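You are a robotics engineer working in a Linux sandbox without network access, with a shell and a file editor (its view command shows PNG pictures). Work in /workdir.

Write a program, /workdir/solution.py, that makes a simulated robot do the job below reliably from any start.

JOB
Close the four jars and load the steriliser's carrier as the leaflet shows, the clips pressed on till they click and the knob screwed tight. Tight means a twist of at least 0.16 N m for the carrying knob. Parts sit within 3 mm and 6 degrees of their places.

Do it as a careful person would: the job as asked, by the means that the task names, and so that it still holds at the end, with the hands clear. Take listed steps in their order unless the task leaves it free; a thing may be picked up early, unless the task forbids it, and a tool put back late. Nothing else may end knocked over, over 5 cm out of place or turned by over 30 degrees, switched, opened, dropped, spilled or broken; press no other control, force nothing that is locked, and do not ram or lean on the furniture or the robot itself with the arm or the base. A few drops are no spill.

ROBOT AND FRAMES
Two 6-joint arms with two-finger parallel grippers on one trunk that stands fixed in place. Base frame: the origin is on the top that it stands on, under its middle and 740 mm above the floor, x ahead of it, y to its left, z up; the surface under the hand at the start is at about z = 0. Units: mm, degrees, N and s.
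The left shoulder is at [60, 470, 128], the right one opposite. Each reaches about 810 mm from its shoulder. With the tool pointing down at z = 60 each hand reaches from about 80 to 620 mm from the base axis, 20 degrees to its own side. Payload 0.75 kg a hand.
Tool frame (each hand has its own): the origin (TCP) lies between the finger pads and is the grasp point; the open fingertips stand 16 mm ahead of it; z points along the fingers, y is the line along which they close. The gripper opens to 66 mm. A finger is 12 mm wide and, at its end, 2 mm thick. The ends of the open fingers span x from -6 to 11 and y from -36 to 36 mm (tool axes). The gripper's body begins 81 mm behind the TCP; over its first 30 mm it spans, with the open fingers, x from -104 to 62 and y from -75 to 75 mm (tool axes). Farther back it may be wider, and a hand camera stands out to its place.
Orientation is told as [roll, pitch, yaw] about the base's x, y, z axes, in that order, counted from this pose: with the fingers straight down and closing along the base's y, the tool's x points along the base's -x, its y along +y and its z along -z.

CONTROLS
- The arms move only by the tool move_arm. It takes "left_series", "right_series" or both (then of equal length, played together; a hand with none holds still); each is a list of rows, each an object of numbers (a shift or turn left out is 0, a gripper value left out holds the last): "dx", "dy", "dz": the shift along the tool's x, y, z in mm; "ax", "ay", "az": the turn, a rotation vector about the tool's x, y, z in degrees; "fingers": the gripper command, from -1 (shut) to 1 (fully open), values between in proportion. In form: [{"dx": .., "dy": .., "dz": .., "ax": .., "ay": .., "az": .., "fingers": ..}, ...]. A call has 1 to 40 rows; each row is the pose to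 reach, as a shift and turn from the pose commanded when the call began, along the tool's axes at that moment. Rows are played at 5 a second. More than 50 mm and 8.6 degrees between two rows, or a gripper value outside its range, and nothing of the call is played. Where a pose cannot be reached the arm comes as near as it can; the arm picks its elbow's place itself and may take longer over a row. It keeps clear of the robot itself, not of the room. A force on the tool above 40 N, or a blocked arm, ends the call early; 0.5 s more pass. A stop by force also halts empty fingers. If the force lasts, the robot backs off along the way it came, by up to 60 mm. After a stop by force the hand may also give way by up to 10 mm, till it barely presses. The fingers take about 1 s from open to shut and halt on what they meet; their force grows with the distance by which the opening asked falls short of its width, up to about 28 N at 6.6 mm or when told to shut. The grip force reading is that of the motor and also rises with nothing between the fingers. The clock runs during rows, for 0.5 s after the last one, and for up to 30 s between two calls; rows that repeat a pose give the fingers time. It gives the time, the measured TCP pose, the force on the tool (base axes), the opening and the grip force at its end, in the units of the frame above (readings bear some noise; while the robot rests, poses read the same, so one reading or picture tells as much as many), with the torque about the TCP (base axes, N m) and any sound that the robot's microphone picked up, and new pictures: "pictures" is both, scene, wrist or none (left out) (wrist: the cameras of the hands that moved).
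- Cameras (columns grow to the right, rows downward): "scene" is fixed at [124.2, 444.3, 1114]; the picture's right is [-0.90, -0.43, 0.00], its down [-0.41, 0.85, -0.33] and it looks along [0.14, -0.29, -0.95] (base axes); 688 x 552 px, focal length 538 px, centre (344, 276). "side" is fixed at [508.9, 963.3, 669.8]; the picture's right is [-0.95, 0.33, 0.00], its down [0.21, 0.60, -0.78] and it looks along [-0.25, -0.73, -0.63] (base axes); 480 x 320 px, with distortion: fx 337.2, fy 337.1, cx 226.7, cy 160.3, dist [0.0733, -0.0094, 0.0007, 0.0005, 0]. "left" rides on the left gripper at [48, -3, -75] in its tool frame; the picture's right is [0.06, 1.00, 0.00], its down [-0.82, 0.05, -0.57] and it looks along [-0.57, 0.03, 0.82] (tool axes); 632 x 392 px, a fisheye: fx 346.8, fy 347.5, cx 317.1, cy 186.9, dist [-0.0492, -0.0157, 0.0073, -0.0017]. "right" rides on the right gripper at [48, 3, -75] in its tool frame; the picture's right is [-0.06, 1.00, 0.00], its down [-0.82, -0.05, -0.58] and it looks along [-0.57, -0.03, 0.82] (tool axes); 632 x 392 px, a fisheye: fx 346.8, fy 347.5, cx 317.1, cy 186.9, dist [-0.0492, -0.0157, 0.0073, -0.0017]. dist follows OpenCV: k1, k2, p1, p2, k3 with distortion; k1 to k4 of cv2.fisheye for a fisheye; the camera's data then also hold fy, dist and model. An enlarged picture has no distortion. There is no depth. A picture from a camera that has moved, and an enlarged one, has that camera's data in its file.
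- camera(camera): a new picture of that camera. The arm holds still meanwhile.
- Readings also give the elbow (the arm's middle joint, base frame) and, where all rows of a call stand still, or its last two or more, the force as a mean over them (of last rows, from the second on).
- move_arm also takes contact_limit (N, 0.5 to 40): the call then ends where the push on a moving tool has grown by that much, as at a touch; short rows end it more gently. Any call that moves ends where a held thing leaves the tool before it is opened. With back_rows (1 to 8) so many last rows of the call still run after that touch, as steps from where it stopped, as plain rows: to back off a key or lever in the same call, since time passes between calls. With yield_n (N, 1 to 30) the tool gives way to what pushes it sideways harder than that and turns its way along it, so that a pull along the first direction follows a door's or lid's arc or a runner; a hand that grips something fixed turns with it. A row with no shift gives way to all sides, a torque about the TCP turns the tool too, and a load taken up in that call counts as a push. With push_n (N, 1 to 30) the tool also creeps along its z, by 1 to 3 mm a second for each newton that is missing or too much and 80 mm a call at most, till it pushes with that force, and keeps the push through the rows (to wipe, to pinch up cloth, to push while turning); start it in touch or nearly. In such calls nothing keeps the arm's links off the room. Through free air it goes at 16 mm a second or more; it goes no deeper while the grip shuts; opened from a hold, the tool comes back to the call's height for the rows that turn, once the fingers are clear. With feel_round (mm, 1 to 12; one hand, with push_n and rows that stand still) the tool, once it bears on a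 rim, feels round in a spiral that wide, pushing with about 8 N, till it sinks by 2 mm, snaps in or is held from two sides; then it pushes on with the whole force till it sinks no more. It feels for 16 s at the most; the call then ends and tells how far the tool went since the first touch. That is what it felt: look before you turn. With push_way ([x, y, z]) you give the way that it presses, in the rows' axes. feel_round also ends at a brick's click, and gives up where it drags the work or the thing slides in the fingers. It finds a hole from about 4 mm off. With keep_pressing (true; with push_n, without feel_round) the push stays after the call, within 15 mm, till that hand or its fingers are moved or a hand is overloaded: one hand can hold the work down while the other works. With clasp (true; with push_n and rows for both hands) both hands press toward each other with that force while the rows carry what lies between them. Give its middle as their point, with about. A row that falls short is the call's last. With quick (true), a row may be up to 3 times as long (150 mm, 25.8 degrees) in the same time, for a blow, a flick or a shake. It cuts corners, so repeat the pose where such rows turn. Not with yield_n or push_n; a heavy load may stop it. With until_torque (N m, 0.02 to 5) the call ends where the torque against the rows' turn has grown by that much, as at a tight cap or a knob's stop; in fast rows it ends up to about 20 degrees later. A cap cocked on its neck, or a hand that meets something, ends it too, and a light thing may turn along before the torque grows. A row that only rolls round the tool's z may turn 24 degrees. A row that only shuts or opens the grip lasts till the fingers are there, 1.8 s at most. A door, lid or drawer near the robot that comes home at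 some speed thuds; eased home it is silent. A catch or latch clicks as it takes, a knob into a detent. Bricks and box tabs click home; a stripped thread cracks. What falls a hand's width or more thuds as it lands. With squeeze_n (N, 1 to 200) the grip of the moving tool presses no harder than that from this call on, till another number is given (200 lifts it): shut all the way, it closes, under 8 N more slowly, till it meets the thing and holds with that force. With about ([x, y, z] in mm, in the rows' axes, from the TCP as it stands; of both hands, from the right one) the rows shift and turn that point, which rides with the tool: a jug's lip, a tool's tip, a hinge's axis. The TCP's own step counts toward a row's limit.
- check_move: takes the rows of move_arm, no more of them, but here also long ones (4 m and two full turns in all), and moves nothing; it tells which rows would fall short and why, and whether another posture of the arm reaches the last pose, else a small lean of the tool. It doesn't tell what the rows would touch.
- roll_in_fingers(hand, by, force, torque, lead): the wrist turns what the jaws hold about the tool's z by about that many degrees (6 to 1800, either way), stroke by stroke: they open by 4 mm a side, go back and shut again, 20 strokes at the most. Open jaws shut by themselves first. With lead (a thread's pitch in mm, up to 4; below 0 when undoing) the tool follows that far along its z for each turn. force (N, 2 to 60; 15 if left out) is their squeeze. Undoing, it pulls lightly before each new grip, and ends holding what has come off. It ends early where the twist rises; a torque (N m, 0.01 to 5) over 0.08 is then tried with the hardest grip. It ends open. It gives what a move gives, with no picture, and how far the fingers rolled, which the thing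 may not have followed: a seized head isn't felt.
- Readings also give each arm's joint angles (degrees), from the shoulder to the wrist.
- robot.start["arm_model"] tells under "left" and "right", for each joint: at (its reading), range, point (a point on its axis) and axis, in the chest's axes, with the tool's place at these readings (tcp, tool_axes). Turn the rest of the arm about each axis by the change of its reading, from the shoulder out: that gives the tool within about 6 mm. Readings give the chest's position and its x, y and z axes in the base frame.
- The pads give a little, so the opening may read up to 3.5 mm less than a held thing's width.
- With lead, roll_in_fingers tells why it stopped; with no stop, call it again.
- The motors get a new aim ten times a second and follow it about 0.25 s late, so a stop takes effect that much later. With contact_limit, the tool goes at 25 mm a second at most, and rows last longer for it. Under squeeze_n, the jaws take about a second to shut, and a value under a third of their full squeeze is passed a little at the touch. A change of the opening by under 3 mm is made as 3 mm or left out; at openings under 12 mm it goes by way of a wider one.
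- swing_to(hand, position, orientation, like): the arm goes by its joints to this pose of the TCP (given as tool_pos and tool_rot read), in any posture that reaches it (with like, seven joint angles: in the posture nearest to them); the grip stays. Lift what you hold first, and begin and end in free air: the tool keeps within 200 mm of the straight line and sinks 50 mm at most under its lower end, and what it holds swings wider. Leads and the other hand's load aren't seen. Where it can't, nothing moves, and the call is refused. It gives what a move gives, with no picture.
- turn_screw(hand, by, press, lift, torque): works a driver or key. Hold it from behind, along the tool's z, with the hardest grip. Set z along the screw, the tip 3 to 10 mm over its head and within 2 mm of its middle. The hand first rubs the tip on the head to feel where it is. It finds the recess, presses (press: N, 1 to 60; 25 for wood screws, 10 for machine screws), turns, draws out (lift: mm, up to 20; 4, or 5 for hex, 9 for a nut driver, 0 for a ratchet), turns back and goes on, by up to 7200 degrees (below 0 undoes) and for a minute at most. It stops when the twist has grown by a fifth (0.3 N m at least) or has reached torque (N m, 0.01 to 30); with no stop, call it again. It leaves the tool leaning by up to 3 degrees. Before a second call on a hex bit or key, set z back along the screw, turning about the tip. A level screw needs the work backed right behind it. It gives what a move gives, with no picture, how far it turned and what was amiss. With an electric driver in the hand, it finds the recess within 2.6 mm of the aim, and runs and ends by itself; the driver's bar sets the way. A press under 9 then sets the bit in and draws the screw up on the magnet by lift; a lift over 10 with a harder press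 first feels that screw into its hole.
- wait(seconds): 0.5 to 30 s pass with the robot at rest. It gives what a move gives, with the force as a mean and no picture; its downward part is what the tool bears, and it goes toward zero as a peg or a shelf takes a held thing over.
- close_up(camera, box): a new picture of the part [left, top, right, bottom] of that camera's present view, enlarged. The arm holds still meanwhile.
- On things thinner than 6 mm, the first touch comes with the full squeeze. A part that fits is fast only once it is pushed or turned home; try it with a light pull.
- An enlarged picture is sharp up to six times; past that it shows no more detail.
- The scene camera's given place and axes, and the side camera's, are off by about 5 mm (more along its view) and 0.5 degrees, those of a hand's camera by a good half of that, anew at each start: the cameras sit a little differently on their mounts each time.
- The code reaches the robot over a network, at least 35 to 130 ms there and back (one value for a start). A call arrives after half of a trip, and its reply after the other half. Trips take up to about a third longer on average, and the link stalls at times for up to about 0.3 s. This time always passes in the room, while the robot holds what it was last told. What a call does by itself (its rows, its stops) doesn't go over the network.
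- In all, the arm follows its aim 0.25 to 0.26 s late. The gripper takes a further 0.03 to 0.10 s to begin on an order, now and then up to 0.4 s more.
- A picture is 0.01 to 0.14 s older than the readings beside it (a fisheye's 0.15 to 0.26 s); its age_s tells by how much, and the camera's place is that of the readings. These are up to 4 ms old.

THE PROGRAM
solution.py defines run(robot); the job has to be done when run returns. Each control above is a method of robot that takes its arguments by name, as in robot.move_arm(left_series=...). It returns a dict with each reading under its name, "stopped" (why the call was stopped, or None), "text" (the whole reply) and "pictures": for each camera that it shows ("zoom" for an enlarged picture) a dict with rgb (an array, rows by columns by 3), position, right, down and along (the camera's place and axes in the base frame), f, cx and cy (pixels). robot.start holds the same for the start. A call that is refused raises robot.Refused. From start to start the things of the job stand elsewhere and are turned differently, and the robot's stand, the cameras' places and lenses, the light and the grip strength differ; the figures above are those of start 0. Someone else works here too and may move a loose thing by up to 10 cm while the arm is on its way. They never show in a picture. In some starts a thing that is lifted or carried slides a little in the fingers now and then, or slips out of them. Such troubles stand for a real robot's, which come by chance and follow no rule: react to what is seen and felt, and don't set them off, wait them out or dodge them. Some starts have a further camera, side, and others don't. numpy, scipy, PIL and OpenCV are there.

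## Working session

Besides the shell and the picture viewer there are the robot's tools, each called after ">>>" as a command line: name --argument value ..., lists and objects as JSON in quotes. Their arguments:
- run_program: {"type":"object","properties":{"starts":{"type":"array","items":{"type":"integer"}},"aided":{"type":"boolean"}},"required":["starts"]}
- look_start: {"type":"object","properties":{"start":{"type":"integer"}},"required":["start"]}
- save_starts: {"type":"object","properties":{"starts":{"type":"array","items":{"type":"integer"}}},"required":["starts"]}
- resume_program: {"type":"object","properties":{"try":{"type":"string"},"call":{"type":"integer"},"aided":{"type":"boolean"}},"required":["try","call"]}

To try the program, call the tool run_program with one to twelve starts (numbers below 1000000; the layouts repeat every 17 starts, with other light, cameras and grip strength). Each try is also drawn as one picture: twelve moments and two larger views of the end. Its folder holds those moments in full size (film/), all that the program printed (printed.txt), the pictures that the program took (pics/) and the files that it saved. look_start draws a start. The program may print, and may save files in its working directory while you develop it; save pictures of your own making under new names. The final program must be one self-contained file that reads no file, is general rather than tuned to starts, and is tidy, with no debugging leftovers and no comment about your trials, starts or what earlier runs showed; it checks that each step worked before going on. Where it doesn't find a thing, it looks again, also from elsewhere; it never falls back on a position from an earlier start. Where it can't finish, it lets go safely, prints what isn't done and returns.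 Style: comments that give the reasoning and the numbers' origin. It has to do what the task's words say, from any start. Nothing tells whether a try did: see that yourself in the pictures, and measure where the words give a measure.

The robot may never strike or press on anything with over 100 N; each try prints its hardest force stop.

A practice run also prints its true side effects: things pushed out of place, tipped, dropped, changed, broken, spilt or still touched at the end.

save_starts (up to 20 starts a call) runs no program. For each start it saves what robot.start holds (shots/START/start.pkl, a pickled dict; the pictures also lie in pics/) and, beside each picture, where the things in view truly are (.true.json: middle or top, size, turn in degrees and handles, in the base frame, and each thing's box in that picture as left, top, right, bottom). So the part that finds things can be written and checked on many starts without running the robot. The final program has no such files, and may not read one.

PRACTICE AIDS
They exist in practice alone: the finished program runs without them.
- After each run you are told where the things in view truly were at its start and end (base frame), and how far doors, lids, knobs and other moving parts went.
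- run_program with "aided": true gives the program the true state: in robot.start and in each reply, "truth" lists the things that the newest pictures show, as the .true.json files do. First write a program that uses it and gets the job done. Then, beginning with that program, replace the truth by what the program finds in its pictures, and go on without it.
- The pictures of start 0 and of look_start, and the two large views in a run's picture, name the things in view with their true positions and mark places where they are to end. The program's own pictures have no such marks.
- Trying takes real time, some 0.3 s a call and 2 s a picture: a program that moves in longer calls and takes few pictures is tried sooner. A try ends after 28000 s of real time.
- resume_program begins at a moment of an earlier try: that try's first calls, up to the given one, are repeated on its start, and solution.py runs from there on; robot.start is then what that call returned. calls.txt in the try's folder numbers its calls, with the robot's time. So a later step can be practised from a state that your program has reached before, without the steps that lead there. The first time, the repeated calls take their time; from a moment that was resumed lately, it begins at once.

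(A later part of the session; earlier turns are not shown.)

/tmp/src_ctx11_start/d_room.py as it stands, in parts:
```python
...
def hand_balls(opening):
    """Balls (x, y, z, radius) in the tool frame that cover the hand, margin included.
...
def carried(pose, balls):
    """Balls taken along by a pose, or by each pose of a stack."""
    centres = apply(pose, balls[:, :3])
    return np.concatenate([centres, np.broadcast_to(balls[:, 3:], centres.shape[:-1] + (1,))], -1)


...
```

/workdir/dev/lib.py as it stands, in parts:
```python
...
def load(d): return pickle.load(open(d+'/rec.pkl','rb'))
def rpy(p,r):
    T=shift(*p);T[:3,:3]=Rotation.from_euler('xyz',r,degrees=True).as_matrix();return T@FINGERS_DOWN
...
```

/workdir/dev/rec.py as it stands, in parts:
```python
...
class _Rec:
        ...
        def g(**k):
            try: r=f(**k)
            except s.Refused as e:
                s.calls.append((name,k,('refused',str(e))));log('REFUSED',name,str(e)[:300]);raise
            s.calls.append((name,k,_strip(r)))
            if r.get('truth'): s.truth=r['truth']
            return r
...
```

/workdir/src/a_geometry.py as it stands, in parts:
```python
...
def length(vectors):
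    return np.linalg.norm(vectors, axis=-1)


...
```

```bash
cd /workdir && cat src/j_hands.py
```

```text
# ---------------------------------------------------------------------------------------------
# Taking things and putting them down
# ---------------------------------------------------------------------------------------------

def vantage(arm, tool, points, balls, blocks, pillars, mask, rolls):
    """The posture in free air, close to this tool pose, from which the camera best sees the points.

    mask is the camera's view with the fingers, and what they hold, marked as hidden.
    """
    aside, back, up, inward, roll = grid([0, 12, 25, 40, 60, 80], [0, 30, 55], [0, 15, 35, 60, 90, 120], [0, 35], rolls).T
    home = unit((SHOULDERS[arm.side] - tool)[:2, 3])
    tools = shift(*np.outer(home, inward), up) @ tool @ turn("z", roll) @ shift(aside, 0, -back)
    postures = arm.solve(tools)
    gaps = arm_clearance(arm, postures, balls, blocks, 14)
    able = arm.allows(postures) & (gaps > 4)
    if not able.any():
        raise Trouble(f"the {arm.side} hand has no room to look")
    cameras, points = arm.camera(postures[able]), points[::len(points) // 60 + 1]
    seen = (mask.shows(mask.at(np.eye(4)).pixels(apply(inverse(cameras), points)), 12)
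            & [unobstructed(points, camera[:3, 3], pillars) for camera in cameras]).mean(1)
    # A grazing view tells little about the distance.
    grazing = np.maximum(0.55 - unit(cameras[:, :3, 3] - points.mean(0))[:, 2], 0)
    costs = length(tools[:, :3, 3] - tool[:3, 3]) / 450 + np.abs(roll) / 900 + (14 - gaps) / 25
    return postures[able][np.argmax(seen - grazing - costs[able])]


class Load:
    """A thing in a hand. held is its pose in the tool frame, width the opening that it left."""

    PIVOT = TIP - [0, 0, 6]     # the middle of what the pads touch
    # How far the held pose may be off (mm and degrees along the tool's axes). The closing fingers
    # centre a thing and square it to their pads; later it moves little, unless it slides.
    NEW, KNOWN, SLID = [0.6, 2, 0.6, 0.7, 0.9, 3], [0.4, 0.3, 0.4, 0.4, 1, 0.5], [4, 2, 4, 3, 6, 4]

    def __init__(self, arm, thing, grip, held):
        self.arm, self.thing, self.grip, self.held, self.width = arm, thing, grip, held, arm.opening
        self.handling = HANDLING[thing.kind]
        self.taken_at, self.taken_from = arm.tool(), thing.pose

    @property
    def pose(self):
        return self.arm.tool() @ self.held

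    def balls(self):
        points = apply(self.held, self.thing.kind.points[::4])
        return np.vstack([hand_balls(self.width), np.column_stack([points, np.full(len(points), 2)])])

    def masked(self, view):
        """The view without the held thing; a seal hides only what lies behind its ring."""
        if self.thing.kind is SEAL:
            for part in turn("z", np.arange(0, 360, 20)):
                view.hide(apply(self.pose @ part, grid([21.5, 29.5], [-5, 5], [0, 4])), 2)
            view.hide(apply(self.pose, grid([26, 40], [-6, 6], [0, 4])), 2)
        else:
            view.hide(apply(self.pose, self.thing.kind.points), 4)
        return view

    def fit(self, shape, view, doubt, reach, spins=()):
        """The held pose that best fits a view given in the tool frame."""
        swings = [turn(axis, times * size) for axis, size in zip("yz", doubt[4:]) for times in (0, -1, 1, -2, 2)]
        guesses = [*(shift(*self.PIVOT) @ np.array(swings) @ shift(*-self.PIVOT) @ self.held),
                   *(self.held @ turn("z", spin) for spin in spins)]
        modes = np.column_stack([about(self.PIVOT, self.held, doubt),
                                 gap(self.held @ turn("z", max(spins, default=0) / 2), self.held)])
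        return locate(shape, view, guesses, modes, reach, 1, np.eye(3)[:, [0, 2, 1]], centred=True)

    def check(self, usual=KNOWN):
        """See in a picture of the hand whether the thing has slid along the pads or swung on them.

        Much of it is hidden by the fingers, and a free fit would wander along the line of sight.
        So it is held to the usual doubt, unless a slide clearly fits better.
        """
        arm, self.thing.pose = self.arm, self.pose
        view = arm.picture(self.thing.points, 40)
        shape = self.thing.shape_from(view.eye)
        view = view.at(inverse(arm.tool()) @ view.pose)
        # A seal that slides between the pads spins about its own middle.
        spins = (-5, 5, -10, 10, -15, 15) if self.thing.kind is SEAL else ()
        held, slid = self.fit(shape, view, usual, usual[1] + 1), self.fit(shape, view, self.SLID, 10, spins)
        # Where little of it shows, some slide always fits a bit better.
        fit = slid if slid.score > held.score + 0.06 and (slid.seen > 0.45 or held.score < self.handling.sure) else held
        slide = to_six(shift(*-self.PIVOT) @ fit.pose @ self.grip.pose @ shift(*self.PIVOT))
        log('in hand',self.thing.kind.name,gap(fit.pose,self.held),'score %.2f %.2f seen %.2f'%(held.score,slid.score,fit.seen),'open',arm.opening,'slide',slide,'WIDE %s'%'!' if fit is slid else '');show(view,shape,fit.pose)  # DEV
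        if fit.score < self.handling.sure or abs(arm.opening - self.width) > 4:
            raise Trouble(f"the {self.thing.kind.name} is not held as it should be")
        self.held = fit.pose
        # Beyond this the fingers would be in the way at the seat; so it gets a new grip if it can.
        if self.handling.rests and (length(slide[[0, 2]]) > 8 or length(slide[3:5]) > 11):
            raise Trouble(f"the {self.thing.kind.name} hangs askew")


class Hands(Bench):
    """Moves one thing at a time, and measures it with the hand camera at every step."""

    def __init__(self, robot):
        super().__init__(robot)
        self.load = None

    def pillars(self, thing):
        """What may stand between a camera and the thing that it looks at."""
        return [(*other.pose[:2, 3], 27, other.points[:, 2].max()) for other in self.all(*JARS, LID)
                if lean(other.pose) < 10 and length((other.pose - thing.pose)[:2, 3]) > 20]

    def masked(self, view, thing):
        """The view without the load, and without the clips that lie higher than the thing."""
        for clip in self.all(CLIP):
            if clip.middle[2] > thing.middle[2] + 5 and not (self.load and self.load.thing is clip):
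                view.hide(clip.points, 4)
        return self.load.masked(view) if self.load else view

    def fit(self, arm, thing, spread, settled=False):
        """Fit the thing within spread mm of where it is thought to be, in a new picture.

        The height of a settled thing is known, which counts where only a part of it is in sight.
        """
        view = arm.picture(thing.points, 30 + 2 * spread)
        view = self.masked(view, thing)
        shape, pillars = thing.shape_from(view.eye), self.pillars(thing)
        yaws = [0] if lean(thing.pose) < 10 and thing.kind not in (SEAL, CLIP, CARRIER) else [0, -spread / 2, spread / 2]
        guesses = [nudge(thing.pose, [0, 0, z, 0, 0, yaw]) for z in ([0] if settled else [0, -2, 2]) for yaw in yaws]
        pivot = apply(thing.pose, [shape.edges[:, POINT].mean(0)])[0]
        doubt = [spread, spread, 0.8, 0.5, 0.5, 4] if settled else [3, 3, 2, 1.5, 1.5, 4]
        fit = locate(shape, view, guesses, about(pivot, thing.pose, doubt), spread, max(0.7, spread / 10),
                     pillars=pillars, centred=settled)
        log('measure',thing.kind.name,'moved',gap(fit.pose,thing.pose),'score %.2f seen %.2f'%(fit.score,fit.seen));show(view,shape,fit.pose,pillars)  # DEV
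        return fit

    def measure(self, arm, thing, spread, settled=False):
        """The thing's pose. Where it isn't found at once, it is looked for farther round."""
        for reach in (spread, 2 * spread + 4):
            fit = self.fit(arm, thing, reach, settled)
            if fit.score > thing.kind.enough[1] and fit.seen > 0.1:
                return fit.pose
        raise Lost(thing)

    def bulk(self, arm):
        if self.load and self.load.arm is arm:
            return self.load.balls(), self.blocks(self.load.thing)
        return super().bulk(arm)

    def go_by_joints(self, arm, posture, pace=40):
        """Glass and rubber hang by the pads' friction alone, so a load is carried more slowly."""
        super().go_by_joints(arm, posture, 28 if self.load else pace)

    def look_at(self, arm, thing, tool, spread, settled=False):
        """Measure a thing from close to this tool pose."""
        mask = arm.without_fingers(arm.lens, arm.opening)
        points = apply(thing.pose, thing.shape_from((tool @ arm.mount)[:3, 3] + 60 * UP).edges[:, POINT])
        if thing.kind is CARRIER:   # only the part that the load is to go into matters
            points = points[length((points - (tool @ self.load.held)[:3, 3])[:, :2]) < 40]
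        # An empty hand may also roll its camera round to a better side.
        mask, rolls = (self.load.masked(mask), [0]) if self.load else (mask, [0, 90, -90, 180])
        self.go_by_joints(arm, vantage(arm, tool, points, *self.bulk(arm), self.pillars(thing), mask, rolls))
        return self.measure(arm, thing, spread, settled)

    def take(self, arm, thing, grip, blocks):
        """Grip the thing and lift it out of its place."""
        self.use(arm)
        arm.set_fingers(grip.opening)
        thing.pose, skew = best_turn(arm, thing, grip, thing.pose, blocks, picking=True)
        thing.pose = self.look_at(arm, thing, grip.swivelled(thing.pose, skew) @ grip.pose, 14)
        tool = grip.swivelled(thing.pose, skew) @ grip.pose
        joints = arm.solve(np.array([tool, tool @ BACK_OFF]))
        if (np.any((joints < JOINT_LOW - 4) | (joints > JOINT_HIGH + 4))
                or arm_clearance(arm, joints, hand_balls(grip.opening)[24:], blocks).min() < -3):
            raise Trouble(f"the {thing.kind.name} lies otherwise than was planned for")
        self.go_to(arm, tool @ BACK_OFF)
        arm.settle(tool @ shift(0, 0, -22), TIP, -tool[:3, 2], 1.5)
        # Someone may have moved it since, so one last look before the fingers go down round it.
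        fit = self.fit(arm, thing, 3, settled=True)
        if fit.seen > 0.3 and fit.score < 0.6 * thing.kind.enough[1]:
            raise Lost(thing)
        try:
            self.close_in(arm, tool)
        except Trouble:
            self.open_up(arm, grip.opening)
            raise
        arm.set_fingers(0)
        log('gripped',arm.opening,arm.reply[arm.side+'_finger_force'],'skew',skew)  # DEV
        # The pads give by up to 3.5 mm, and a rubber wall by some more.
        if not max(1, grip.width - 6) < arm.opening < grip.width + 6:
            self.open_up(arm, grip.opening)
            raise Trouble(f"the {thing.kind.name} was missed")
        self.load = Load(arm, thing, grip, inverse(arm.tool()) @ tool @ inverse(grip.pose))
        self.lift(self.load.handling.lift)
        self.load.check(Load.NEW)     # only now does it hang by the grip, and show if it tips

    @staticmethod
    def close_in(arm, tool):
        """Bring the open fingers round a thing in one go if they can, since rocking may push it away."""
        for short in (8, 0):
            arm.advance(tool @ shift(0, 0, -short), catch_up=True)
            log('  in',short,arm.miss(tool @ shift(0, 0, -short), TIP))  # DEV
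            arm.check_free(tool @ shift(0, 0, -short), TIP, 6)
        if length(arm.miss(tool, TIP)) > 1.6:
            arm.settle(tool, TIP, -tool[:3, 2], 1.3)

    def lift(self, height):
        """At a stretch the joints' friction may swallow most of a lift, so what is missing is made up."""
        arm = self.load.arm
        tool = shift(0, 0, height) @ arm.tool()
        for _ in range(4):
            arm.go(arm.line(tool), pace=10)
            log('  lift',arm.miss(tool,TIP))  # DEV
            if arm.miss(tool, TIP)[2] > -5:
                break

    def carry(self, place, blocks, hosts=()):
        """Bring the load to just above its place. Tells the tool's pose for it at the place.

        Of the hosts that the load is to sit on, the first that shows is measured from nearly the
        same posture, so that what errors the arm has left cancel out.
        """
        load, arm = self.load, self.load.arm
        self.use(arm)
        lift = shift(0, 0, load.handling.lift)
        place, _ = best_turn(arm, load.thing, load.grip, place, blocks)
        for host in hosts:
            try:
                pose = self.look_at(arm, host, lift @ place @ inverse(load.held), 3, settled=True)
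            except Lost:
                if host is hosts[-1]:
                    raise
                continue
            place = shift(*apply(pose @ inverse(host.pose), [place[:3, 3]])[0] - place[:3, 3]) @ place
            host.pose[:2, 3] = pose[:2, 3]
            break
        self.go_to(arm, lift @ place @ inverse(load.held))
        load.check()
        return place @ inverse(load.held)

    def lower(self, tool, mouth, to=-1.5):
        """Lower the load through the mouth of its place; tells how far above the place it stopped."""
        arm, foot = self.load.arm, self.load.held[:3, 3]
        arm.settle(shift(0, 0, mouth + 3) @ tool, foot, UP, (0.6, 0.6, 2.0))
        for height in np.linspace(mouth + 3, to, int((mouth + 3 - to) / 10) + 2)[1:]:
            stopped = arm.advance(shift(0, 0, height) @ tool)
            log('  down',round(height,1),arm.miss(tool, foot),arm.reply[arm.side+'_wrist_force'],arm.reply['stopped'],arm.reply.get('heard'))  # DEV
            if stopped:
                raise Trouble(f"the {arm.side} arm was stopped: {stopped}")
            # The arm gives by about 1 mm for each newton, so lagging by 7 mm means a light touch.
            if arm.miss(tool, foot)[2] > height + 7:
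                break
        return arm.miss(tool, foot)[2]

    @staticmethod
    def open_up(arm, opening):
        arm.set_fingers(opening)
        arm.go(arm.line(arm.tool() @ BACK_OFF), pace=10)

    def let_go(self, pose=None):
        """Open the hand and draw it back. The load comes to lie in this pose, if that is known."""
        load, self.load = self.load, None
        load.thing.pose = load.pose if pose is None else pose
        self.open_up(load.arm, load.grip.opening)

    def put_down(self, place, blocks):
        """Set the load on the table or the rack, and let go only once it has come down."""
        for _ in range(3):
            tool = self.carry(place, blocks)
            if self.lower(tool, 0) < 5:
                return self.let_go(tool @ self.load.held)
            self.lift(10)
        raise Trouble(f"the {self.load.thing.kind.name} does not come down")

    def confirm_load(self):
        """After a trouble, find out whether the hand still holds its load."""
        load = self.load
        load.arm.set_fingers(0)
        if load.arm.opening < max(1, load.width - 4):
            self.load, load.thing.pose = None, load.pose
            raise Lost(load.thing)
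        load.width = load.arm.opening

    def put_back(self):
        """Free the hand where it took its load: however that hangs, there is room for both."""
        load = self.load
        self.go_to(load.arm, shift(0, 0, load.handling.lift) @ load.taken_at)
        load.arm.follow(load.arm.line(load.taken_at), pace=5, learn=False, contact_limit=20)
        self.let_go(load.taken_from)

    def set_down(self):
        """As a last resort, lower the load straight down till something bears it."""
        arm = self.load.arm
        drop = apply(self.load.pose, self.load.thing.kind.points)[:, 2].min() + 3
        arm.follow(arm.line(shift(0, 0, -drop) @ arm.tool()), pace=5, learn=False, contact_limit=8)
        self.let_go()

    def reach_over(self, arm, tools, opening, blocks, costs=0):
        """Choose the handiest of these tool poses, and bring the hand to just above it."""
        costs = stance_cost(arm, tools, opening, 18, blocks) + costs
        if not np.isfinite(costs.min()):
            raise Trouble(f"the {arm.side} hand has no room")
        arm.set_fingers(opening)
        self.go_to(arm, shift(0, 0, 18) @ tools[costs.argmin()])
        return tools[costs.argmin()]
```

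```bash
cd /workdir && cat src/k_job.py
```

```text
# ---------------------------------------------------------------------------------------------
# The job
# ---------------------------------------------------------------------------------------------

# The knob drops 3.5 mm over its stud before the thread begins; it sinks by 1.25 mm a turn.
THREAD, PITCH = 8.5, 1.25
TIGHT = 0.42    # N m as read: twice what is asked, with the wrist's friction on top


class Seat:
    """A place for one thing, given in the carrier's frame. In a stack it is centred on the seat below."""

    def __init__(self, kind, local, below=None):
        self.kind, self.local, self.below, self.thing = kind, local, below, None

    @property
    def stack(self):
        return [self.below.thing, *self.below.stack] if self.below else []

    def pose(self, carrier):
        pose = carrier.pose @ self.local
        if self.below:
            pose[:2, 3] = self.below.thing.pose[:2, 3]
        return pose

    def miss(self, thing, carrier):
        """A thing's shift from this seat along the seat's axes, and its turn about the upright."""
        local = inverse(self.pose(carrier)) @ thing.pose
        return local[:3, 3], wrap(bearing(local[:3, 0]), 360 / len(HANDLING[self.kind].turns))


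def leaflet_steps():
    """The leaflet's steps in their order, each a list of seats that may be filled in any order.

    Its view from above, with the tube at the top, gives each jar's ring and each seal's tab, and
    has all clips lie crosswise.
    """
    stacks = []
    for jar, ring, tab in zip(JARS, (135, 45, 225, 315), (135, 45, 45, 135)):
        foot, stack = turn("z", ring) @ shift(RING_RADIUS, 0, SEAT_LEVEL) @ turn("z", -ring), [None]
        for kind, height, yaw in ((jar, 0, 0), (SEAL, 77, tab), (LID, 74.1, 0), (CLIP, 91.1, 0)):
            stack.append(Seat(kind, foot @ shift(0, 0, height) @ turn("z", yaw), stack[-1]))
        stacks.append(stack[1:])
    return [*map(list, zip(*stacks)), [Seat(KNOB, shift(0, 0, WASHER_TOP))], [Seat(THERMOMETER, shift(0, TUBE_Y, SEAT_LEVEL))]]


def askew(tools, direction):
    """A cost for fingers that do not close along this direction."""
    return 2 * np.sin(np.radians(bearing(tools[:, :3, 1]) - bearing(direction))) ** 2


def all_round(pose, make, *arguments):
    """The tool poses that make() gives for each tilt, at each turn about the pose's z axis."""
    height, *rest = arguments
    return ((pose @ turn("z", ROUND))[:, None] @ np.array([make(height, tilt, *rest) for tilt in TILTS])).reshape(-1, 4, 4)


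class Job(Hands):
    SPARE_TRIES = 10    # for each thing

    def __init__(self, robot):
        super().__init__(robot)
        self.steps = leaflet_steps()
        self.failures = []      # (thing, arm, grip) of the moves that went wrong
        self.move = None
        self.tight = False

    @property
    def seated(self):
        return [seat.thing for step in self.steps for seat in step if seat.thing]

    def loose(self, kind):
        return [thing for thing in self.all(kind) if thing not in self.seated]

    # ----- one thing

    def choose(self, seats):
        """The next thing and its seat: as few things as possible should have to change hands."""
        things = list(dict.fromkeys(thing for seat in seats for thing in self.loose(seat.kind)))
        handling = HANDLING[seats[0].kind]
        places = np.array([seat.pose(self.carrier) for seat in seats])
        at_things = grip_costs(self.arms, handling, np.array([thing.pose for thing in things]))
        costs = np.minimum(at_things[:, None] + 1.5 * grip_costs(self.arms, handling, places), 4).min(3)
        for (i, thing), (j, seat) in itertools.product(enumerate(things), enumerate(seats)):
            costs[i, j] += 1e3 * (thing.kind is not seat.kind) + 2 * sum(failed is thing for failed, *_ in self.failures)
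            # One that lies askew on a seat has to be seen to before another is put there.
            costs[i, j] -= 100 * (length((thing.pose - places[j])[:2, 3]) < 35)
        pairs = zip(*optimize.linear_sum_assignment(costs.min(2)))
        i, j = min(pairs, key=lambda pair: np.min(costs[pair] + [arm in self.parked for arm in self.arms]))
        return things[i], seats[j]

    def fetch(self, thing, seat):
        """Get the thing into a grip that can seat it, by way of the table where it needs another."""
        for _ in range(6):
            under = [other for other in self.seated if length((other.pose - thing.pose)[:2, 3]) < 20]
            here, there = self.blocks(thing, *under), self.blocks(thing, *seat.stack)
            self.move = thing, None, None
            arm, grip, stop = plan(self.arms, thing, seat.pose(self.carrier), here, there,
                                   [failure[1:] for failure in self.failures])
            self.move = thing, arm, grip
            self.take(arm, thing, grip, here)
            if stop is None:
                return
            self.put_down(stop, here)
        raise Trouble(f"the {thing.kind.name} does not get to its place")

    def put_in(self, seat):
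        """Lower the load into its seat. Where it lands on the rim, it is lifted and aimed anew."""
        load = self.load
        hosts = [thing for thing in seat.stack if thing.kind is not LID] or [self.carrier]     # glass hardly shows
        load.arm.heard = ""
        for _ in range(3):
            tool = self.carry(seat.pose(self.carrier), self.blocks(load.thing, *seat.stack), hosts)
            self.cur=(tool,seat);snap(self)  # DEV
            mouth = load.handling.mouth
            if seat.kind is KNOB:
                if self.lower(tool, mouth, THREAD - 4) < mouth + 2 and self.start_thread(tool):
                    return tool
            elif self.lower(tool, mouth, load.grip.drop or -1.5) < max(0.6 * mouth, load.grip.drop + 4.5):
                return tool
            load.arm.go(load.arm.line(shift(0, 0, load.handling.lift) @ tool), pace=10)
        raise Trouble(f"the {seat.kind.name} does not go in")

    def fill(self, thing, seat):
        if not self.load:
            self.fetch(thing, seat)
        arm = self.load.arm
        tool = self.put_in(seat)
        self.let_go()
        if seat.kind is KNOB:
            thing.pose = shift(0, 0, THREAD) @ seat.pose(self.carrier)
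        elif seat.kind is CLIP and "snap" in arm.heard:
            thing.pose = seat.pose(self.carrier)    # a soft one snaps on while it is lowered
        else:
            thing.pose = self.look_at(arm, thing, tool, 5)
            offset, _ = seat.miss(thing, self.carrier)
            log('LET GO',thing.kind.name,*seat.miss(thing,self.carrier),lean(thing.pose));truth(thing.kind.name,thing.middle)  # DEV
            # A seal or a clip stands high, and may lean, until it is pressed; the tube has some play.
            high, leaning = (7, 9) if seat.kind in (SEAL, CLIP, THERMOMETER) else (4.5, 3.5)
            if length(offset[:2]) > 4.5 or abs(offset[2]) > high or lean(thing.pose) > leaning:
                raise Trouble(f"the {thing.kind.name} sits askew")
        if seat.kind is SEAL:
            self.press_seal(arm, thing, seat, tool)
        if seat.kind is CLIP and "snap" not in arm.heard:
            self.press_clip(arm, thing, seat, tool)
        seat.thing = thing
        log('PLACED',thing.kind.name,*seat.miss(thing,self.carrier),lean(thing.pose),'t',arm.reply['t']);truth(thing.kind.name,thing.middle);snap(self)  # DEV

    # ----- seals and clips

    def press(self, arm, thing, seat, top, opening, direction, forces):
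        """Press with the fingertips on the thing's top, harder step by step, or till it snaps."""
        flat = shift(*thing.pose[:2, 3], seat.pose(self.carrier)[2, 3]) @ turn("z", bearing(direction))
        tools = all_round(flat, touch, top)
        tool = self.reach_over(arm, tools, opening, self.blocks(thing, *seat.stack), askew(tools, direction))
        arm.settle(shift(0, 0, 8) @ tool, TIP, UP, (0.8, 0.8, 2))
        arm.advance(shift(0, 0, -2) @ tool)
        for force in forces:
            log('  press',arm.miss(tool,TIP),arm.reply[arm.side+'_wrist_force'],arm.reply['stopped'],arm.reply.get('heard'))  # DEV
            if arm.reply["stopped"] or "snap" in arm.heard:
                break
            arm.bear_down(force)
        log('  press',arm.miss(tool,TIP),arm.reply[arm.side+'_wrist_force'],arm.reply['stopped'],arm.reply.get('heard'))  # DEV
        arm.go(arm.line(shift(0, 0, 20) @ tool), pace=10)

    def square_seal(self, arm, seal, seat):
        """Pinch seal and flange together. That centres the seal, and the jar is turned with its tab."""
        axis = shift(*seal.pose[:2, 3] / 2 + seat.below.thing.pose[:2, 3] / 2, SEAT_LEVEL)
        tools = all_round(axis, pinch, 74.5, 2)
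        on_tab = askew(tools, seal.pose[:3, 0]) < 0.4       # within 27 degrees of it
        tool = self.reach_over(arm, tools, FULL_OPENING, self.blocks(seal, *seat.stack),
                               np.where(on_tab, np.inf, askew(tools, seal.pose[:3, 2])))
        arm.settle(tool, TIP, UP, (1.2, 1.2, 1.3))
        arm.set_fingers(0)
        _, yaw = seat.miss(seal, self.carrier)
        arm.advance(axis @ turn("z", -yaw) @ inverse(axis) @ tool)
        seal.pose = axis @ turn("z", -yaw) @ inverse(axis) @ seal.pose
        self.open_up(arm, FULL_OPENING)

    def press_seal(self, arm, seal, seat, tool):
        """A seal rests on the lip's chamfer until it is pushed down on both sides, with some 10 N."""
        for done in range(4):
            if lean(seal.pose) > 2.2 or abs(seat.miss(seal, self.carrier)[1]) > 2.5:
                self.square_seal(arm, seal, seat)
                seal.pose = self.look_at(arm, seal, tool, 4)
            self.press(arm, seal, seat, 4, 50, seal.pose[:3, 2], [9, 9])
            seal.pose = self.look_at(arm, seal, tool, 4)
            log('PRESSED',*seat.miss(seal,self.carrier),lean(seal.pose));truth('seal',seal.middle)  # DEV
            if lean(seal.pose) < 1.3 + 0.4 * done and abs(seat.miss(seal, self.carrier)[1]) < 2.5 + 0.5 * done:
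                return
        raise Trouble("the seal does not lie flat")

    def press_clip(self, arm, clip, seat, tool):
        """Press till it snaps. It cannot be shifted afterwards, so it has to sit true before."""
        seal = seat.stack[1]
        for _ in range(3):
            # The jar has 2 mm of play in its ring, and the clip may have pushed it.
            fit = self.fit(arm, seal, 3, settled=True)
            if fit.score > 0.5 and fit.seen > 0.25:
                seat.below.thing.pose[:2, 3] = seal.pose[:2, 3] = fit.pose[:2, 3]
            offset, yaw = seat.miss(clip, self.carrier)
            log('CLIP',offset,yaw,lean(clip.pose))  # DEV
            if abs(offset[1]) > 2 or abs(yaw) > 3:
                raise Trouble("the clip sits askew")
            # The robot ends a push at 40 N.
            self.press(arm, clip, seat, 10.4, 0, clip.pose[:3, 1], [4] * 10)
            if "snap" in arm.heard:
                clip.pose = seat.pose(self.carrier)
                return
            arm.set_fingers(50)
            clip.pose = self.look_at(arm, clip, tool, 5)
        raise Trouble("the clip does not snap on")

    # ----- the knob

    @staticmethod
    def stroke(arm, tool):
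        """The readings between which the wrist rolls the knob.

        A leaning tool tips its pads as it rolls, and is rolled only as far as keeps that under 11 degrees.
        """
        tilt = 180 - lean(tool)
        if tilt < 11:
            return -150, 150
        half = np.degrees(np.arcsin(np.sin(np.radians(11)) / np.sin(np.radians(tilt))))
        return np.clip(arm.solve(tool)[5] + [-half, half], -160, 160)

    @staticmethod
    def twist(arm):
        """The torque on the wrist's last joint. Its friction makes up about 0.05 N m of it."""
        return abs(arm.read_pose(arm.reply)[:3, 2] @ arm.reply[arm.side + "_wrist_torque"])

    def spin(self, arm, last):
        """Roll the knob on to this reading of the wrist; tells whether it has met resistance."""
        # With 14 N the pads slip at about 0.35 N m, which spares the thread when the knob seats.
        arm.set_fingers(0, 14)
        for part in np.diff(np.linspace(arm.aim[5], last, int((last - arm.aim[5]) / 100) + 2)):
            stopped = arm.roll(part, 15, until_torque=0.15)
            log('  roll',arm.joints[5].round(1),round(self.twist(arm),2),arm.tool()[:3,3],arm.reply[arm.side+'_wrist_force'],stopped,arm.reply.get('heard'))  # DEV
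            if stopped or self.twist(arm) > 0.2:
                return True
        return False

    def wring(self, arm):
        """Tighten with the full grip. The soft wrist gives 0.16 N m a degree, so single degrees dose it."""
        arm.set_fingers(0)
        twists = []
        while len(twists) < 14 and max(twists, default=0) < TIGHT:
            stopped = arm.roll(1, 2)
            log('  tighten',arm.joints[5].round(1),round(self.twist(arm),2),stopped,arm.reply.get('heard'))  # DEV
            if stopped:
                raise Trouble(f"the {arm.side} arm was stopped: {stopped}")
            twists.append(self.twist(arm))
        # Where the pads slip short of that, a steady 0.3 N m still leaves 0.16 beyond the most friction.
        return twists[-1] >= TIGHT or np.mean(twists[-6:]) > 0.3

    def start_thread(self, tool):
        """Give the knob a first turn, and try with a pull of some 5 N whether the thread has taken."""
        arm = self.load.arm
        arm.roll(min(120, self.stroke(arm, tool)[1] - arm.aim[5]), 12, until_torque=0.25)
        before = arm.tool()
        arm.follow(arm.line(shift(0, 0, 8) @ before), pace=4, learn=False)
        log('PULL',arm.tool()[2,3]-before[2,3],arm.reply[arm.side+'_wrist_force'],arm.opening)  # DEV
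        return arm.tool()[2, 3] - before[2, 3] < 4

    def tighten_knob(self):
        """Screw the knob down stroke by stroke, with the hand following it."""
        seat, handling = self.steps[4][0], HANDLING[KNOB]
        knob, place, blocks = seat.thing, seat.pose(self.carrier), self.blocks(seat.thing)
        costs = grip_costs(self.arms, handling, place[None], blocks)[0] + [2 * grip.cost for grip in handling.grips]
        best = np.unravel_index(costs.argmin(), costs.shape)
        arm, grip = self.arms[best[0]], handling.grips[best[1]]
        self.use(arm)
        arm.set_fingers(grip.opening)
        tool = best_turn(arm, knob, grip, place, blocks)[0] @ grip.pose
        with contextlib.suppress(Lost):     # it cannot leave its post, which tells its place well enough
            knob.pose[:2, 3] = self.look_at(arm, knob, tool, 4, settled=True)[:2, 3]
        tool = shift(*(knob.pose - place)[:2, 3]) @ tool
        first, last = self.stroke(arm, tool)
        log('KNOB',arm.side,180-lean(tool),first,last,(knob.pose-place)[:3,3])  # DEV
        felt = False
        for done in range(int(3 * THREAD / PITCH * 360 / (last - first))):
            # Tipped pads may bind, so resistance is tried with a fresh grip in the middle of a stroke.
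            roll = (first + last) / 2 if felt else first
            start = arm.tool(np.append(arm.solve(shift(0, 0, knob.pose[2, 3] - WASHER_TOP) @ tool)[:5], roll))
            if done:
                arm.go([np.append(arm.joints[:5], roll)])
            else:
                self.go_to(arm, start @ BACK_OFF)
                arm.go(arm.line(start), pace=10)
            arm.settle(start, [0, 0, 0], UP, (0.8, 0.8, 2))
            tight = felt and self.wring(arm)
            felt = not felt and self.spin(arm, last)
            knob.pose[2, 3] = max(WASHER_TOP, knob.pose[2, 3] - PITCH * (arm.joints[5] - roll) / 360)
            arm.set_fingers(grip.opening)
            if tight:
                break
        self.open_up(arm, grip.opening)
        log('TIGHT',tight,done,knob.pose[:3,3],'t',arm.reply['t'])  # DEV
        with contextlib.suppress(Lost):     # unseen, its height goes by the turns
            knob.pose = self.look_at(arm, knob, tool, 4)
        log('TIGHT',knob.pose[:3,3])  # DEV
        if not tight or knob.pose[2, 3] > WASHER_TOP + 3.5:
            raise Trouble("the knob does not come tight on its washer")
        self.tight = True
        snap(self)  # DEV

    # ----- the whole job

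    def attempt(self, action, tries):
        """Do something, and after each trouble put things in order and try again."""
        trouble = None
        for _ in range(tries):
            try:
                self.recover(trouble)
                return action()
            except Trouble as new:
                print("Trouble:", new)
                log('TROUBLE',new,_tb.format_exc().splitlines()[-6:-1:2]);snap(self)  # DEV
                trouble = new
                if self.move:
                    self.failures.append(self.move)
                    self.move = None
        raise trouble

    def recover(self, trouble):
        """Free the hand, and find what has been lost."""
        if self.load:
            self.confirm_load()
            # The thermometer's stand has less play than its tube, so the thermometer is kept in hand.
            if self.load.handling.rests:
                self.put_back()
        if not isinstance(trouble, Lost):
            return
        lost = trouble.thing
        self.lost.append(lost)
        if lost in (self.carrier, *self.seated):
            # The carrier may have been pushed. Only what is missed three times is taken to have left it.
            if self.follow_carrier() or lost is self.carrier or self.lost.count(lost) < 3:
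                return
            for seat in itertools.chain(*self.steps):
                if lost in (seat.thing, *seat.stack):
                    seat.thing = None
        self.things.remove(lost)
        self.find(lost.kind, lost)

    def follow_carrier(self):
        """Find the carrier, and tell whether it has been pushed; what stands in it has gone along."""
        self.clear_view()
        pose = self.carrier.pose
        for spread, step, yaws in ((120, 4, np.arange(-40, 41, 4)), (4, 0.8, [0, -2, 2])):
            view = self.close_up(apply(pose, CARRIER.points * (1 + spread / 107)))
            fit = locate(CARRIER_SHAPE, view, pose @ turn("z", yaws), [8, 8, 1, 0.2, 0.2, 5], spread, step)
            pose = levelled(fit.pose)
        log('carrier now',gap(pose,self.carrier.pose),fit.score)  # DEV
        if fit.score < 0.4:
            raise Lost(self.carrier)
        move = pose @ inverse(self.carrier.pose)
        for thing in (self.carrier, *self.seated):
            thing.pose = move @ thing.pose
        return length(gap(pose, inverse(move) @ pose)) > 4

    def advance(self):
        """Do the next thing in the first step of the leaflet that is not complete."""
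        seats = next(filter(None, ([seat for seat in step if seat.thing is None] for step in self.steps)), [])
        if self.steps[4][0].thing and not self.tight:
            return self.tighten_knob()
        if not any(self.loose(seat.kind) for seat in seats):
            self.find(seats[0].kind)
            if not self.loose(seats[0].kind):
                raise Hopeless(f"no {seats[0].kind.name} is to be found")
        self.fill(*self.choose(seats))
        self.move, self.failures = None, []

    def work(self):
        while self.undone():
            self.attempt(self.advance, self.SPARE_TRIES)

    def withdraw(self):
        """Set down what a hand still holds, and fold both arms away."""
        for action in (self.confirm_load, self.put_back, self.set_down):
            if self.load:
                try_to(action)
        for arm in self.arms:
            try_to(self.park, arm)

    def undone(self):
        names = [seat.kind.name for step in self.steps for seat in step if seat.thing is None]
        return ([f"{name} not in place ({names.count(name)})" for name in dict.fromkeys(names)]
                + ["knob not tight"] * (not self.tight))


def try_to(action, *arguments):
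    try:
        action(*arguments)
    except (Trouble, Hopeless) as trouble:
        print("Gave up:", trouble)


def run(robot):
    job = Job(robot)
    try_to(lambda: (job.attempt(job.set_up, 3), job.work()))
    job.withdraw()
    if job.undone():
        print("Not done:", "; ".join(job.undone()))
    else:
        print("The jars are closed and the carrier is loaded.")
```

```bash
cd /workdir && cp -r src /tmp/src_ctx12_start && cat dev/lib.py && cat dev/texts.py && python3 - <<'E'
import pickle,glob,collections,re
c=collections.Counter()
for f in sorted(glob.glob('runs/03[0-9]_*/rec.pkl')):
    st,calls,S=pickle.load(open(f,'rb'))
    for i,(n,k,r) in enumerate(calls):
        if isinstance(r,dict):
            t=r.get('text','')
            if 'out of reach' in t or 'short' in t:
                c[f]+=1
                if c[f]<4: print(f,i,n,r.get('stopped'),t[:420].replace('\n',' | '))
        else:
            c[f+'ref']+=1
            if c[f+'ref']<3: print(f,i,n,r)
print(c)
E
```

```text
import pickle,glob,sys,time,os
from PIL import Image
exec(''.join(open(f).read() for f in sorted(glob.glob('/workdir/src/[a-z]_*.py'))))
np.set_printoptions(suppress=True,precision=2,linewidth=220)
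def load(d): return pickle.load(open(d+'/rec.pkl','rb'))
def rpy(p,r):
    T=shift(*p);T[:3,:3]=Rotation.from_euler('xyz',r,degrees=True).as_matrix();return T@FINGERS_DOWN
def dots(view,P,im=None,sc=1,col=(255,0,0),r=1):
    if im is None: im=cv2.resize(view.rgb,None,fx=sc,fy=sc,interpolation=cv2.INTER_CUBIC)
    sc=im.shape[1]/view.rgb.shape[1]
    for u in view.pixels(P):
        if np.all(np.abs(u)<5000): cv2.circle(im,(int((u[0]+.5)*sc*8-4),int((u[1]+.5)*sc*8-4)),int(8*r),col,-1,cv2.LINE_AA,3)
    return im
def sheet(ims,f,cols,w=None):
    if w: ims=[cv2.resize(i,(w,int(i.shape[0]*w/i.shape[1])),interpolation=cv2.INTER_AREA) for i in ims]
    H=max(i.shape[0] for i in ims);W=max(i.shape[1] for i in ims);o=np.zeros((H*((len(ims)-1)//cols+1),W*cols,3),np.uint8)
    for k,i in enumerate(ims): o[k//cols*H:k//cols*H+i.shape[0],k%cols*W:k%cols*W+i.shape[1]]=i if i.ndim==3 else i[...,None]
    Image.fromarray(o).save(f)
def stitched(S):
    v=View(S['scene']);big=np.zeros((552*3,688*3,3),np.uint8);c=v.centre*3
    for t in S['tiles']:
        w=View(t);k=3*v.focal[0]/w.focal[0];x,y=np.rint((c-k*w.centre)/3).astype(int).clip(0)
        g=v.rgb[y:y+184,x:x+229].mean()/w.rgb.mean()
        cv2.warpAffine(np.clip(w.rgb*g,0,255).astype(np.uint8),np.array([[k,0,c[0]-k*w.centre[0]],[0,k,c[1]-k*w.centre[1]]]),big.shape[1::-1],big,cv2.INTER_LINEAR,cv2.BORDER_TRANSPARENT)
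    return View(dict(S['scene'],rgb=big,f=v.focal[0]*3,cx=c[0],cy=c[1]))
def log(*a): print(*a)
SAVE={}
def views(run,lo=0,hi=1e9):
    out=[]
    def each():
        if not os.path.exists(f'/workdir/runs/{run}/views.pkl'): yield from load('/workdir/runs/'+run)[2]['views'];return
        with open(f'/workdir/runs/{run}/views.pkl','rb') as f:
            while f.peek(1): yield pickle.load(f)
    for call,d,pose,pil in each():
        if not lo<=call<=hi: continue
        v=object.__new__(View);v.__dict__.update(d);v.rgb=cv2.imdecode(d['rgb'],1);v.layers={}
        v.hidden=np.unpackbits(d['hidden'])[:v.rgb.shape[0]*v.rgb.shape[1]].reshape(v.rgb.shape[:2])>0
        out.append((call,v,pose,pil))
    return out
import json
def pic(f):
    d=json.load(open(f+'.json'));d['rgb']=np.array(Image.open(f+'.png').convert('RGB'));return d
def loadsnap(f):
    class U(pickle.Unpickler):
        def persistent_load(s,p): return None if p[0]=='robot' else globals()[p[1]] if p[0]=='class' else (lambda k:HANDLING[k] if p[0]=='handling' else k)(next(k for k in KINDS if k.name==p[1]))
    job=U(open(f,'rb')).load()
    for v in [job.scene]+[a.lens for a in job.arms]: v.layers={}
    return job
def show(*a,**k): pass
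def unpack(d):
    v=object.__new__(View);v.__dict__.update(d);v.rgb=cv2.imdecode(d['rgb'],1);v.layers={}
    v.hidden=np.unpackbits(d['hidden'])[:v.rgb.shape[0]*v.rgb.shape[1]].reshape(v.rgb.shape[:2])>0
    return v
import pickle,re,sys,glob,collections
C=collections.defaultdict(list)
for run in sum([sorted(glob.glob('runs/%s*'%a)) for a in sys.argv[1:]],[]):
    try: st,calls,S=pickle.load(open(run+'/rec.pkl','rb'))
    except Exception: continue
    for i,(n,k,r) in enumerate(calls):
        if isinstance(r,dict):
            for l in r.get('text','').split('\n'):
                if re.match(r'(t|left_\w+( angles)?|right_\w+( angles)?|chest \w+|truth|stops so far):',l) or 'joints allow' in l or n in('close_up','camera'): continue
                C[re.sub(r'-?[\d.]+','#',l)[:230]].append((run[5:],i+1))
        else: C['REF '+re.sub(r'-?[\d.]+','#',r[1])[:200]].append((run[5:],i+1))
for k,v in sorted(C.items(),key=lambda x:-len(x[1])): print(len(v),k,v[:6] if len(v)<100 else '')
runs/036_start204/rec.pkl 958 move_arm None t: 1553.0 | left_tool_pos: [-42.7, 157.2, 260.2] | left_tool_rot: [9.5, 17.3, -107.2] | left_wrist_force: [2.2, 6.6, -3.5] | left_wrist_torque: [0.2, -0.08, 0.03] | left_grip_width: 65.5 | left_finger_force: 0.0 | left_joint angles: [112.9, 6.1, 0.0, 78.5, -8.4, 113.3, 2.1] | left_elbow: [24.9, 386.0, 419.8] | left hand out of reach, approached as far as the arm can: row 20 (row 20: the arm would meet the robot's body; short by 10.0 m
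runs/036_start204/rec.pkl 1039 move_arm None t: 1862.5 | left_tool_pos: [-68.1, 91.0, 267.6] | left_tool_rot: [8.1, 34.5, -166.2] | left_wrist_force: [5.5, 8.9, -4.1] | left_wrist_torque: [0.08, -0.14, 0.14] | left_grip_width: 65.5 | left_finger_force: 0.1 | left_joint angles: [122.8, 18.7, 0.0, 64.2, -32.4, 114.2, -55.0] | left_elbow: [-23.0, 342.0, 393.1] | left hand out of reach, approached as far as the arm can: row 13 (row 13: the arm would meet the robot's body; short by 2
runs/036_start204/rec.pkl 1318 move_arm None t: 2662.3 | left_tool_pos: [-54.6, 95.6, 275.7] | left_tool_rot: [7.1, 34.9, -166.6] | left_wrist_force: [4.8, 9.2, -6.4] | left_wrist_torque: [0.01, 0.13, 0.02] | left_grip_width: 0.0 | left_finger_force: 26.0 | left_joint angles: [121.4, 17.0, 0.0, 65.2, -32.7, 114.9, -57.0] | left_elbow: [-15.0, 347.1, 397.9] | left hand out of reach, approached as far as the arm can: row 12 (row 12: the arm would meet the robot's body; short by 9.
runs/036_start204/rec.pkl 1993 move_arm ('refused', 'row 5 steps farther than a row can; nothing moved')
runs/036_start204/rec.pkl 1994 move_arm ('refused', 'row 5 steps farther than a row can; nothing moved')
Counter({'runs/036_start204/rec.pkl': 15, 'runs/036_start204/rec.pklref': 7})
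```

```bash
cd /workdir && python3 dev/texts.py 036 035 | cut -c1-330; python3 - <<'E'
import pickle
st,calls,S=pickle.load(open('runs/036_start204/rec.pkl','rb'))
for i,(n,k,r) in enumerate(calls):
    if isinstance(r,dict) and 'out of reach' in r.get('text',''):
        print(i,[l for l in r['text'].split('\n') if 'out of reach' in l], r['left_tool_pos'],r['right_tool_pos'])
print(calls[958][2].keys())
E
```

```text
2223 left_mean force: [#, #, #] 
2223 right_mean force: [#, #, #] 
21 heard: snap [('036_start109', 748), ('036_start109', 799), ('036_start109', 880), ('036_start109', 962), ('036_start204', 789), ('036_start204', 870)]
15 stopped in row # (left hand): the force on the tool passed its limit at # N (the readings are from after the stop); the commanded pose is now the measured one [('036_start123', 201), ('036_start123', 204), ('036_start123', 277), ('036_start123', 302), ('036_start123', 391), ('036_start123', 449)]
8 stopped in row # (right hand): the force on the tool passed its limit at # N (the readings are from after the stop); the commanded pose is now the measured one [('036_start123', 332), ('036_start123', 357), ('036_start123', 420), ('036_start123', 476), ('035_start123', 258), ('035_start123', 281)]
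7 REF row # steps farther than a row can; nothing moved [('036_start204', 1994), ('036_start204', 1995), ('036_start204', 1996), ('036_start204', 1997), ('036_start204', 1998), ('036_start204', 1999)]
6 left hand out of reach, approached as far as the arm can: row # (row #: joint # at its end (# is at the shoulder); short by # mm and # degrees) [('036_start204', 1869), ('036_start204', 1872), ('036_start204', 1873), ('036_start204', 1895), ('036_start204', 1953), ('036_start204', 1954)]
5 left hand out of reach, approached as far as the arm can: row # (row #: the arm is stretched; short by # mm and # degrees) [('036_start204', 1888), ('036_start204', 1889), ('036_start204', 1890), ('036_start204', 1900), ('036_start204', 1912)]
4 stopped in row # (left hand): the torque grew by the amount asked; the commanded pose is now the measured one [('036_start109', 1094), ('036_start205', 1125), ('036_start207', 1097), ('035_start107', 1336)]
3 stopped in row # (left hand): the held thing left the tool; the commanded pose is now the measured one [('036_start121', 225), ('036_start123', 107), ('036_start205', 113)]
3 left hand out of reach, approached as far as the arm can: row # (row #: the arm would meet the robot's body; short by # mm and # degrees) [('036_start204', 959), ('036_start204', 1040), ('036_start204', 1319)]
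2 stopped in row # (left hand): the force on the tool changed by as much as was asked; the commanded pose now lies on the row's line, as far along as the tool got [('036_start123', 281), ('036_start204', 242)]
2 stopped in row # (right hand): the force on the tool changed by as much as was asked; the commanded pose now lies on the row's line, as far along as the tool got [('036_start123', 424), ('035_start123', 262)]
1 right hand out of reach, approached as far as the arm can: row # (row #: the arm would meet the robot's body; short by # mm and # degrees) [('036_start204', 1411)]
958 ["left hand out of reach, approached as far as the arm can: row 20 (row 20: the arm would meet the robot's body; short by 10.0 mm and 0.0 degrees)"] [-42.7, 157.2, 260.2] [59.3, -640.9, 277.3]
1039 ["left hand out of reach, approached as far as the arm can: row 13 (row 13: the arm would meet the robot's body; short by 20.0 mm and 0.0 degrees)"] [-68.1, 91.0, 267.6] [61.4, -640.1, 276.6]
1318 ["left hand out of reach, approached as far as the arm can: row 12 (row 12: the arm would meet the robot's body; short by 9.0 mm and 0.0 degrees)"] [-54.6, 95.6, 275.7] [62.0, -641.1, 275.3]
1410 ["right hand out of reach, approached as far as the arm can: row 21 (row 21: the arm would meet the robot's body; short by 10.0 mm and 1.0 degrees)"] [89.7, 667.0, 270.5] [-46.5, -150.2, 272.5]
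1868 ['left hand out of reach, approached as far as the arm can: row 3 (row 3: joint 5 at its end (1 is at the shoulder); short by 7.0 mm and 0.0 degrees)'] [512.3, 334.2, 245.9] [62.1, -640.8, 269.4]
1871 ['left hand out of reach, approached as far as the arm can: row 1 (row 1: joint 5 at its end (1 is at the shoulder); short by 16.0 mm and 3.0 degrees)'] [513.6, 333.4, 246.6] [62.0, -640.8, 269.5]
1872 ['left hand out of reach, approached as far as the arm can: row 5 (row 5: joint 5 at its end (1 is at the shoulder); short by 6.0 mm and 3.0 degrees)'] [499.9, 319.0, 226.7] [62.0, -640.9, 269.5]
1887 ['left hand out of reach, approached as far as the arm can: row 13 (row 13: the arm is stretched; short by 3.0 mm and 0.0 degrees)'] [429.1, 178.2, 463.2] [61.4, -641.2, 270.0]
1888 ['left hand out of reach, approached as far as the arm can: row 1 (row 1: the arm is stretched; short by 25.0 mm and 3.0 degrees)'] [430.1, 178.1, 462.7] [61.4, -641.2, 270.0]
1889 ['left hand out of reach, approached as far as the arm can: row 2 (row 2: the arm is stretched; short by 20.0 mm and 3.0 degrees)'] [416.3, 187.3, 473.3] [61.4, -641.2, 270.0]
1894 ['left hand out of reach, approached as far as the arm can: row 10 (row 10: joint 5 at its end (1 is at the shoulder); short by 5.0 mm and 1.0 degrees)'] [183.4, 219.8, 501.4] [61.4, -641.2, 270.0]
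1899 ['left hand out of reach, approached as far as the arm can: row 13 (row 13: the arm is stretched; short by 3.0 mm and 1.0 degrees)'] [333.6, 129.9, 557.2] [61.4, -641.2, 270.0]
1911 ['left hand out of reach, approached as far as the arm can: row 1 (row 1: the arm is stretched; short by 4.0 mm and 0.0 degrees)'] [566.0, 431.7, 376.6] [59.0, -642.5, 269.8]
1952 ['left hand out of reach, approached as far as the arm can: row 6 (row 6: joint 5 at its end (1 is at the shoulder); short by 3.0 mm and 1.0 degrees)'] [380.2, 285.1, 376.5] [58.5, -643.4, 269.4]
1953 ['left hand out of reach, approached as far as the arm can: row 10 (row 10: joint 5 at its end (1 is at the shoulder); short by 11.0 mm and 3.0 degrees)'] [423.9, 462.4, 393.5] [58.5, -643.4, 269.4]
dict_keys(['stopped', 'text', 't', 'left_tool_pos', 'left_tool_rot', 'left_wrist_force', 'left_wrist_torque', 'left_grip_width', 'left_finger_force', 'left_joint angles', 'left_elbow', 'left hand out of reach, approached as far as the arm can', 'right_tool_pos', 'right_tool_rot', 'right_wrist_force', 'right_wrist_torque', 'right_grip_width', 'right_finger_force', 'right_joint angles', 'right_elbow', "left joints allow a turn about the tool's z of", 'chest position', 'chest axes', 'truth', 'pictures'])
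```

```bash
cd /workdir && cat > /tmp/body.py <<'E'
exec(open('/workdir/dev/lib.py').read())
rows=[]
for d in sorted(glob.glob('runs/03[3-6]_*')):
    try: st,calls,S=load(d)
    except Exception: continue
    last=None
    for i,(n,k,r) in enumerate(calls):
        if not isinstance(r,dict) or n not in('move_arm','swing_to'): continue
        for side in('left','right'):
            T=rpy(r[side+'_tool_pos'],r[side+'_tool_rot'])
            b=carried(T,hand_balls(66));g=(length(b[:,:2])-b[:,3])
            if g.min()<130 and (side+'_series' in k or k.get('hand')==side): rows.append((round(g.min()),round(b[g.argmin(),2]),d[5:],i,side,'body' in r['text']))
for r in sorted(rows)[:40]: print(r)
E
python3 /tmp/body.py
```

```text
(28, 309, '036_start204', 1624, 'left', False)
(33, 139, '036_start204', 1972, 'left', False)
(36, 239, '036_start205', 453, 'right', False)
(36, 359, '036_start204', 1421, 'left', False)
(37, 230, '036_start205', 456, 'right', False)
(37, 230, '036_start205', 457, 'right', False)
(37, 237, '036_start205', 454, 'right', False)
(37, 246, '036_start205', 452, 'right', False)
(37, 249, '036_start205', 458, 'right', False)
(38, 111, '036_start109', 890, 'left', False)
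(38, 113, '036_start109', 887, 'left', False)
(38, 231, '036_start205', 455, 'right', False)
(38, 356, '036_start204', 1816, 'left', False)
(39, 106, '036_start109', 892, 'left', False)
(40, 182, '036_start207', 640, 'left', False)
(40, 194, '036_start207', 648, 'left', False)
(41, 160, '036_start207', 647, 'left', False)
(41, 161, '036_start207', 646, 'left', False)
(41, 177, '036_start207', 642, 'left', False)
(41, 201, '036_start207', 637, 'left', False)
(42, 131, '035_start107', 686, 'left', False)
(42, 134, '035_start107', 683, 'left', False)
(42, 167, '036_start207', 645, 'left', False)
(43, 95, '036_start109', 895, 'left', False)
(43, 102, '035_start107', 693, 'left', False)
(43, 135, '035_start107', 694, 'left', False)
(43, 207, '035_start107', 1046, 'right', False)
(43, 208, '035_start107', 1041, 'right', False)
(44, 87, '036_start109', 896, 'left', False)
(44, 87, '036_start109', 897, 'left', False)
(44, 103, '035_start107', 692, 'left', False)
(44, 111, '035_start107', 691, 'left', False)
(44, 122, '036_start109', 898, 'left', False)
(44, 125, '035_start107', 688, 'left', False)
(44, 323, '036_start205', 270, 'left', False)
(45, 111, '036_start109', 891, 'left', False)
(45, 132, '035_start107', 687, 'left', False)
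(45, 182, '036_start207', 641, 'left', False)
(46, 236, '033_start103', 511, 'right', False)
(46, 317, '033_start103', 267, 'left', False)
```

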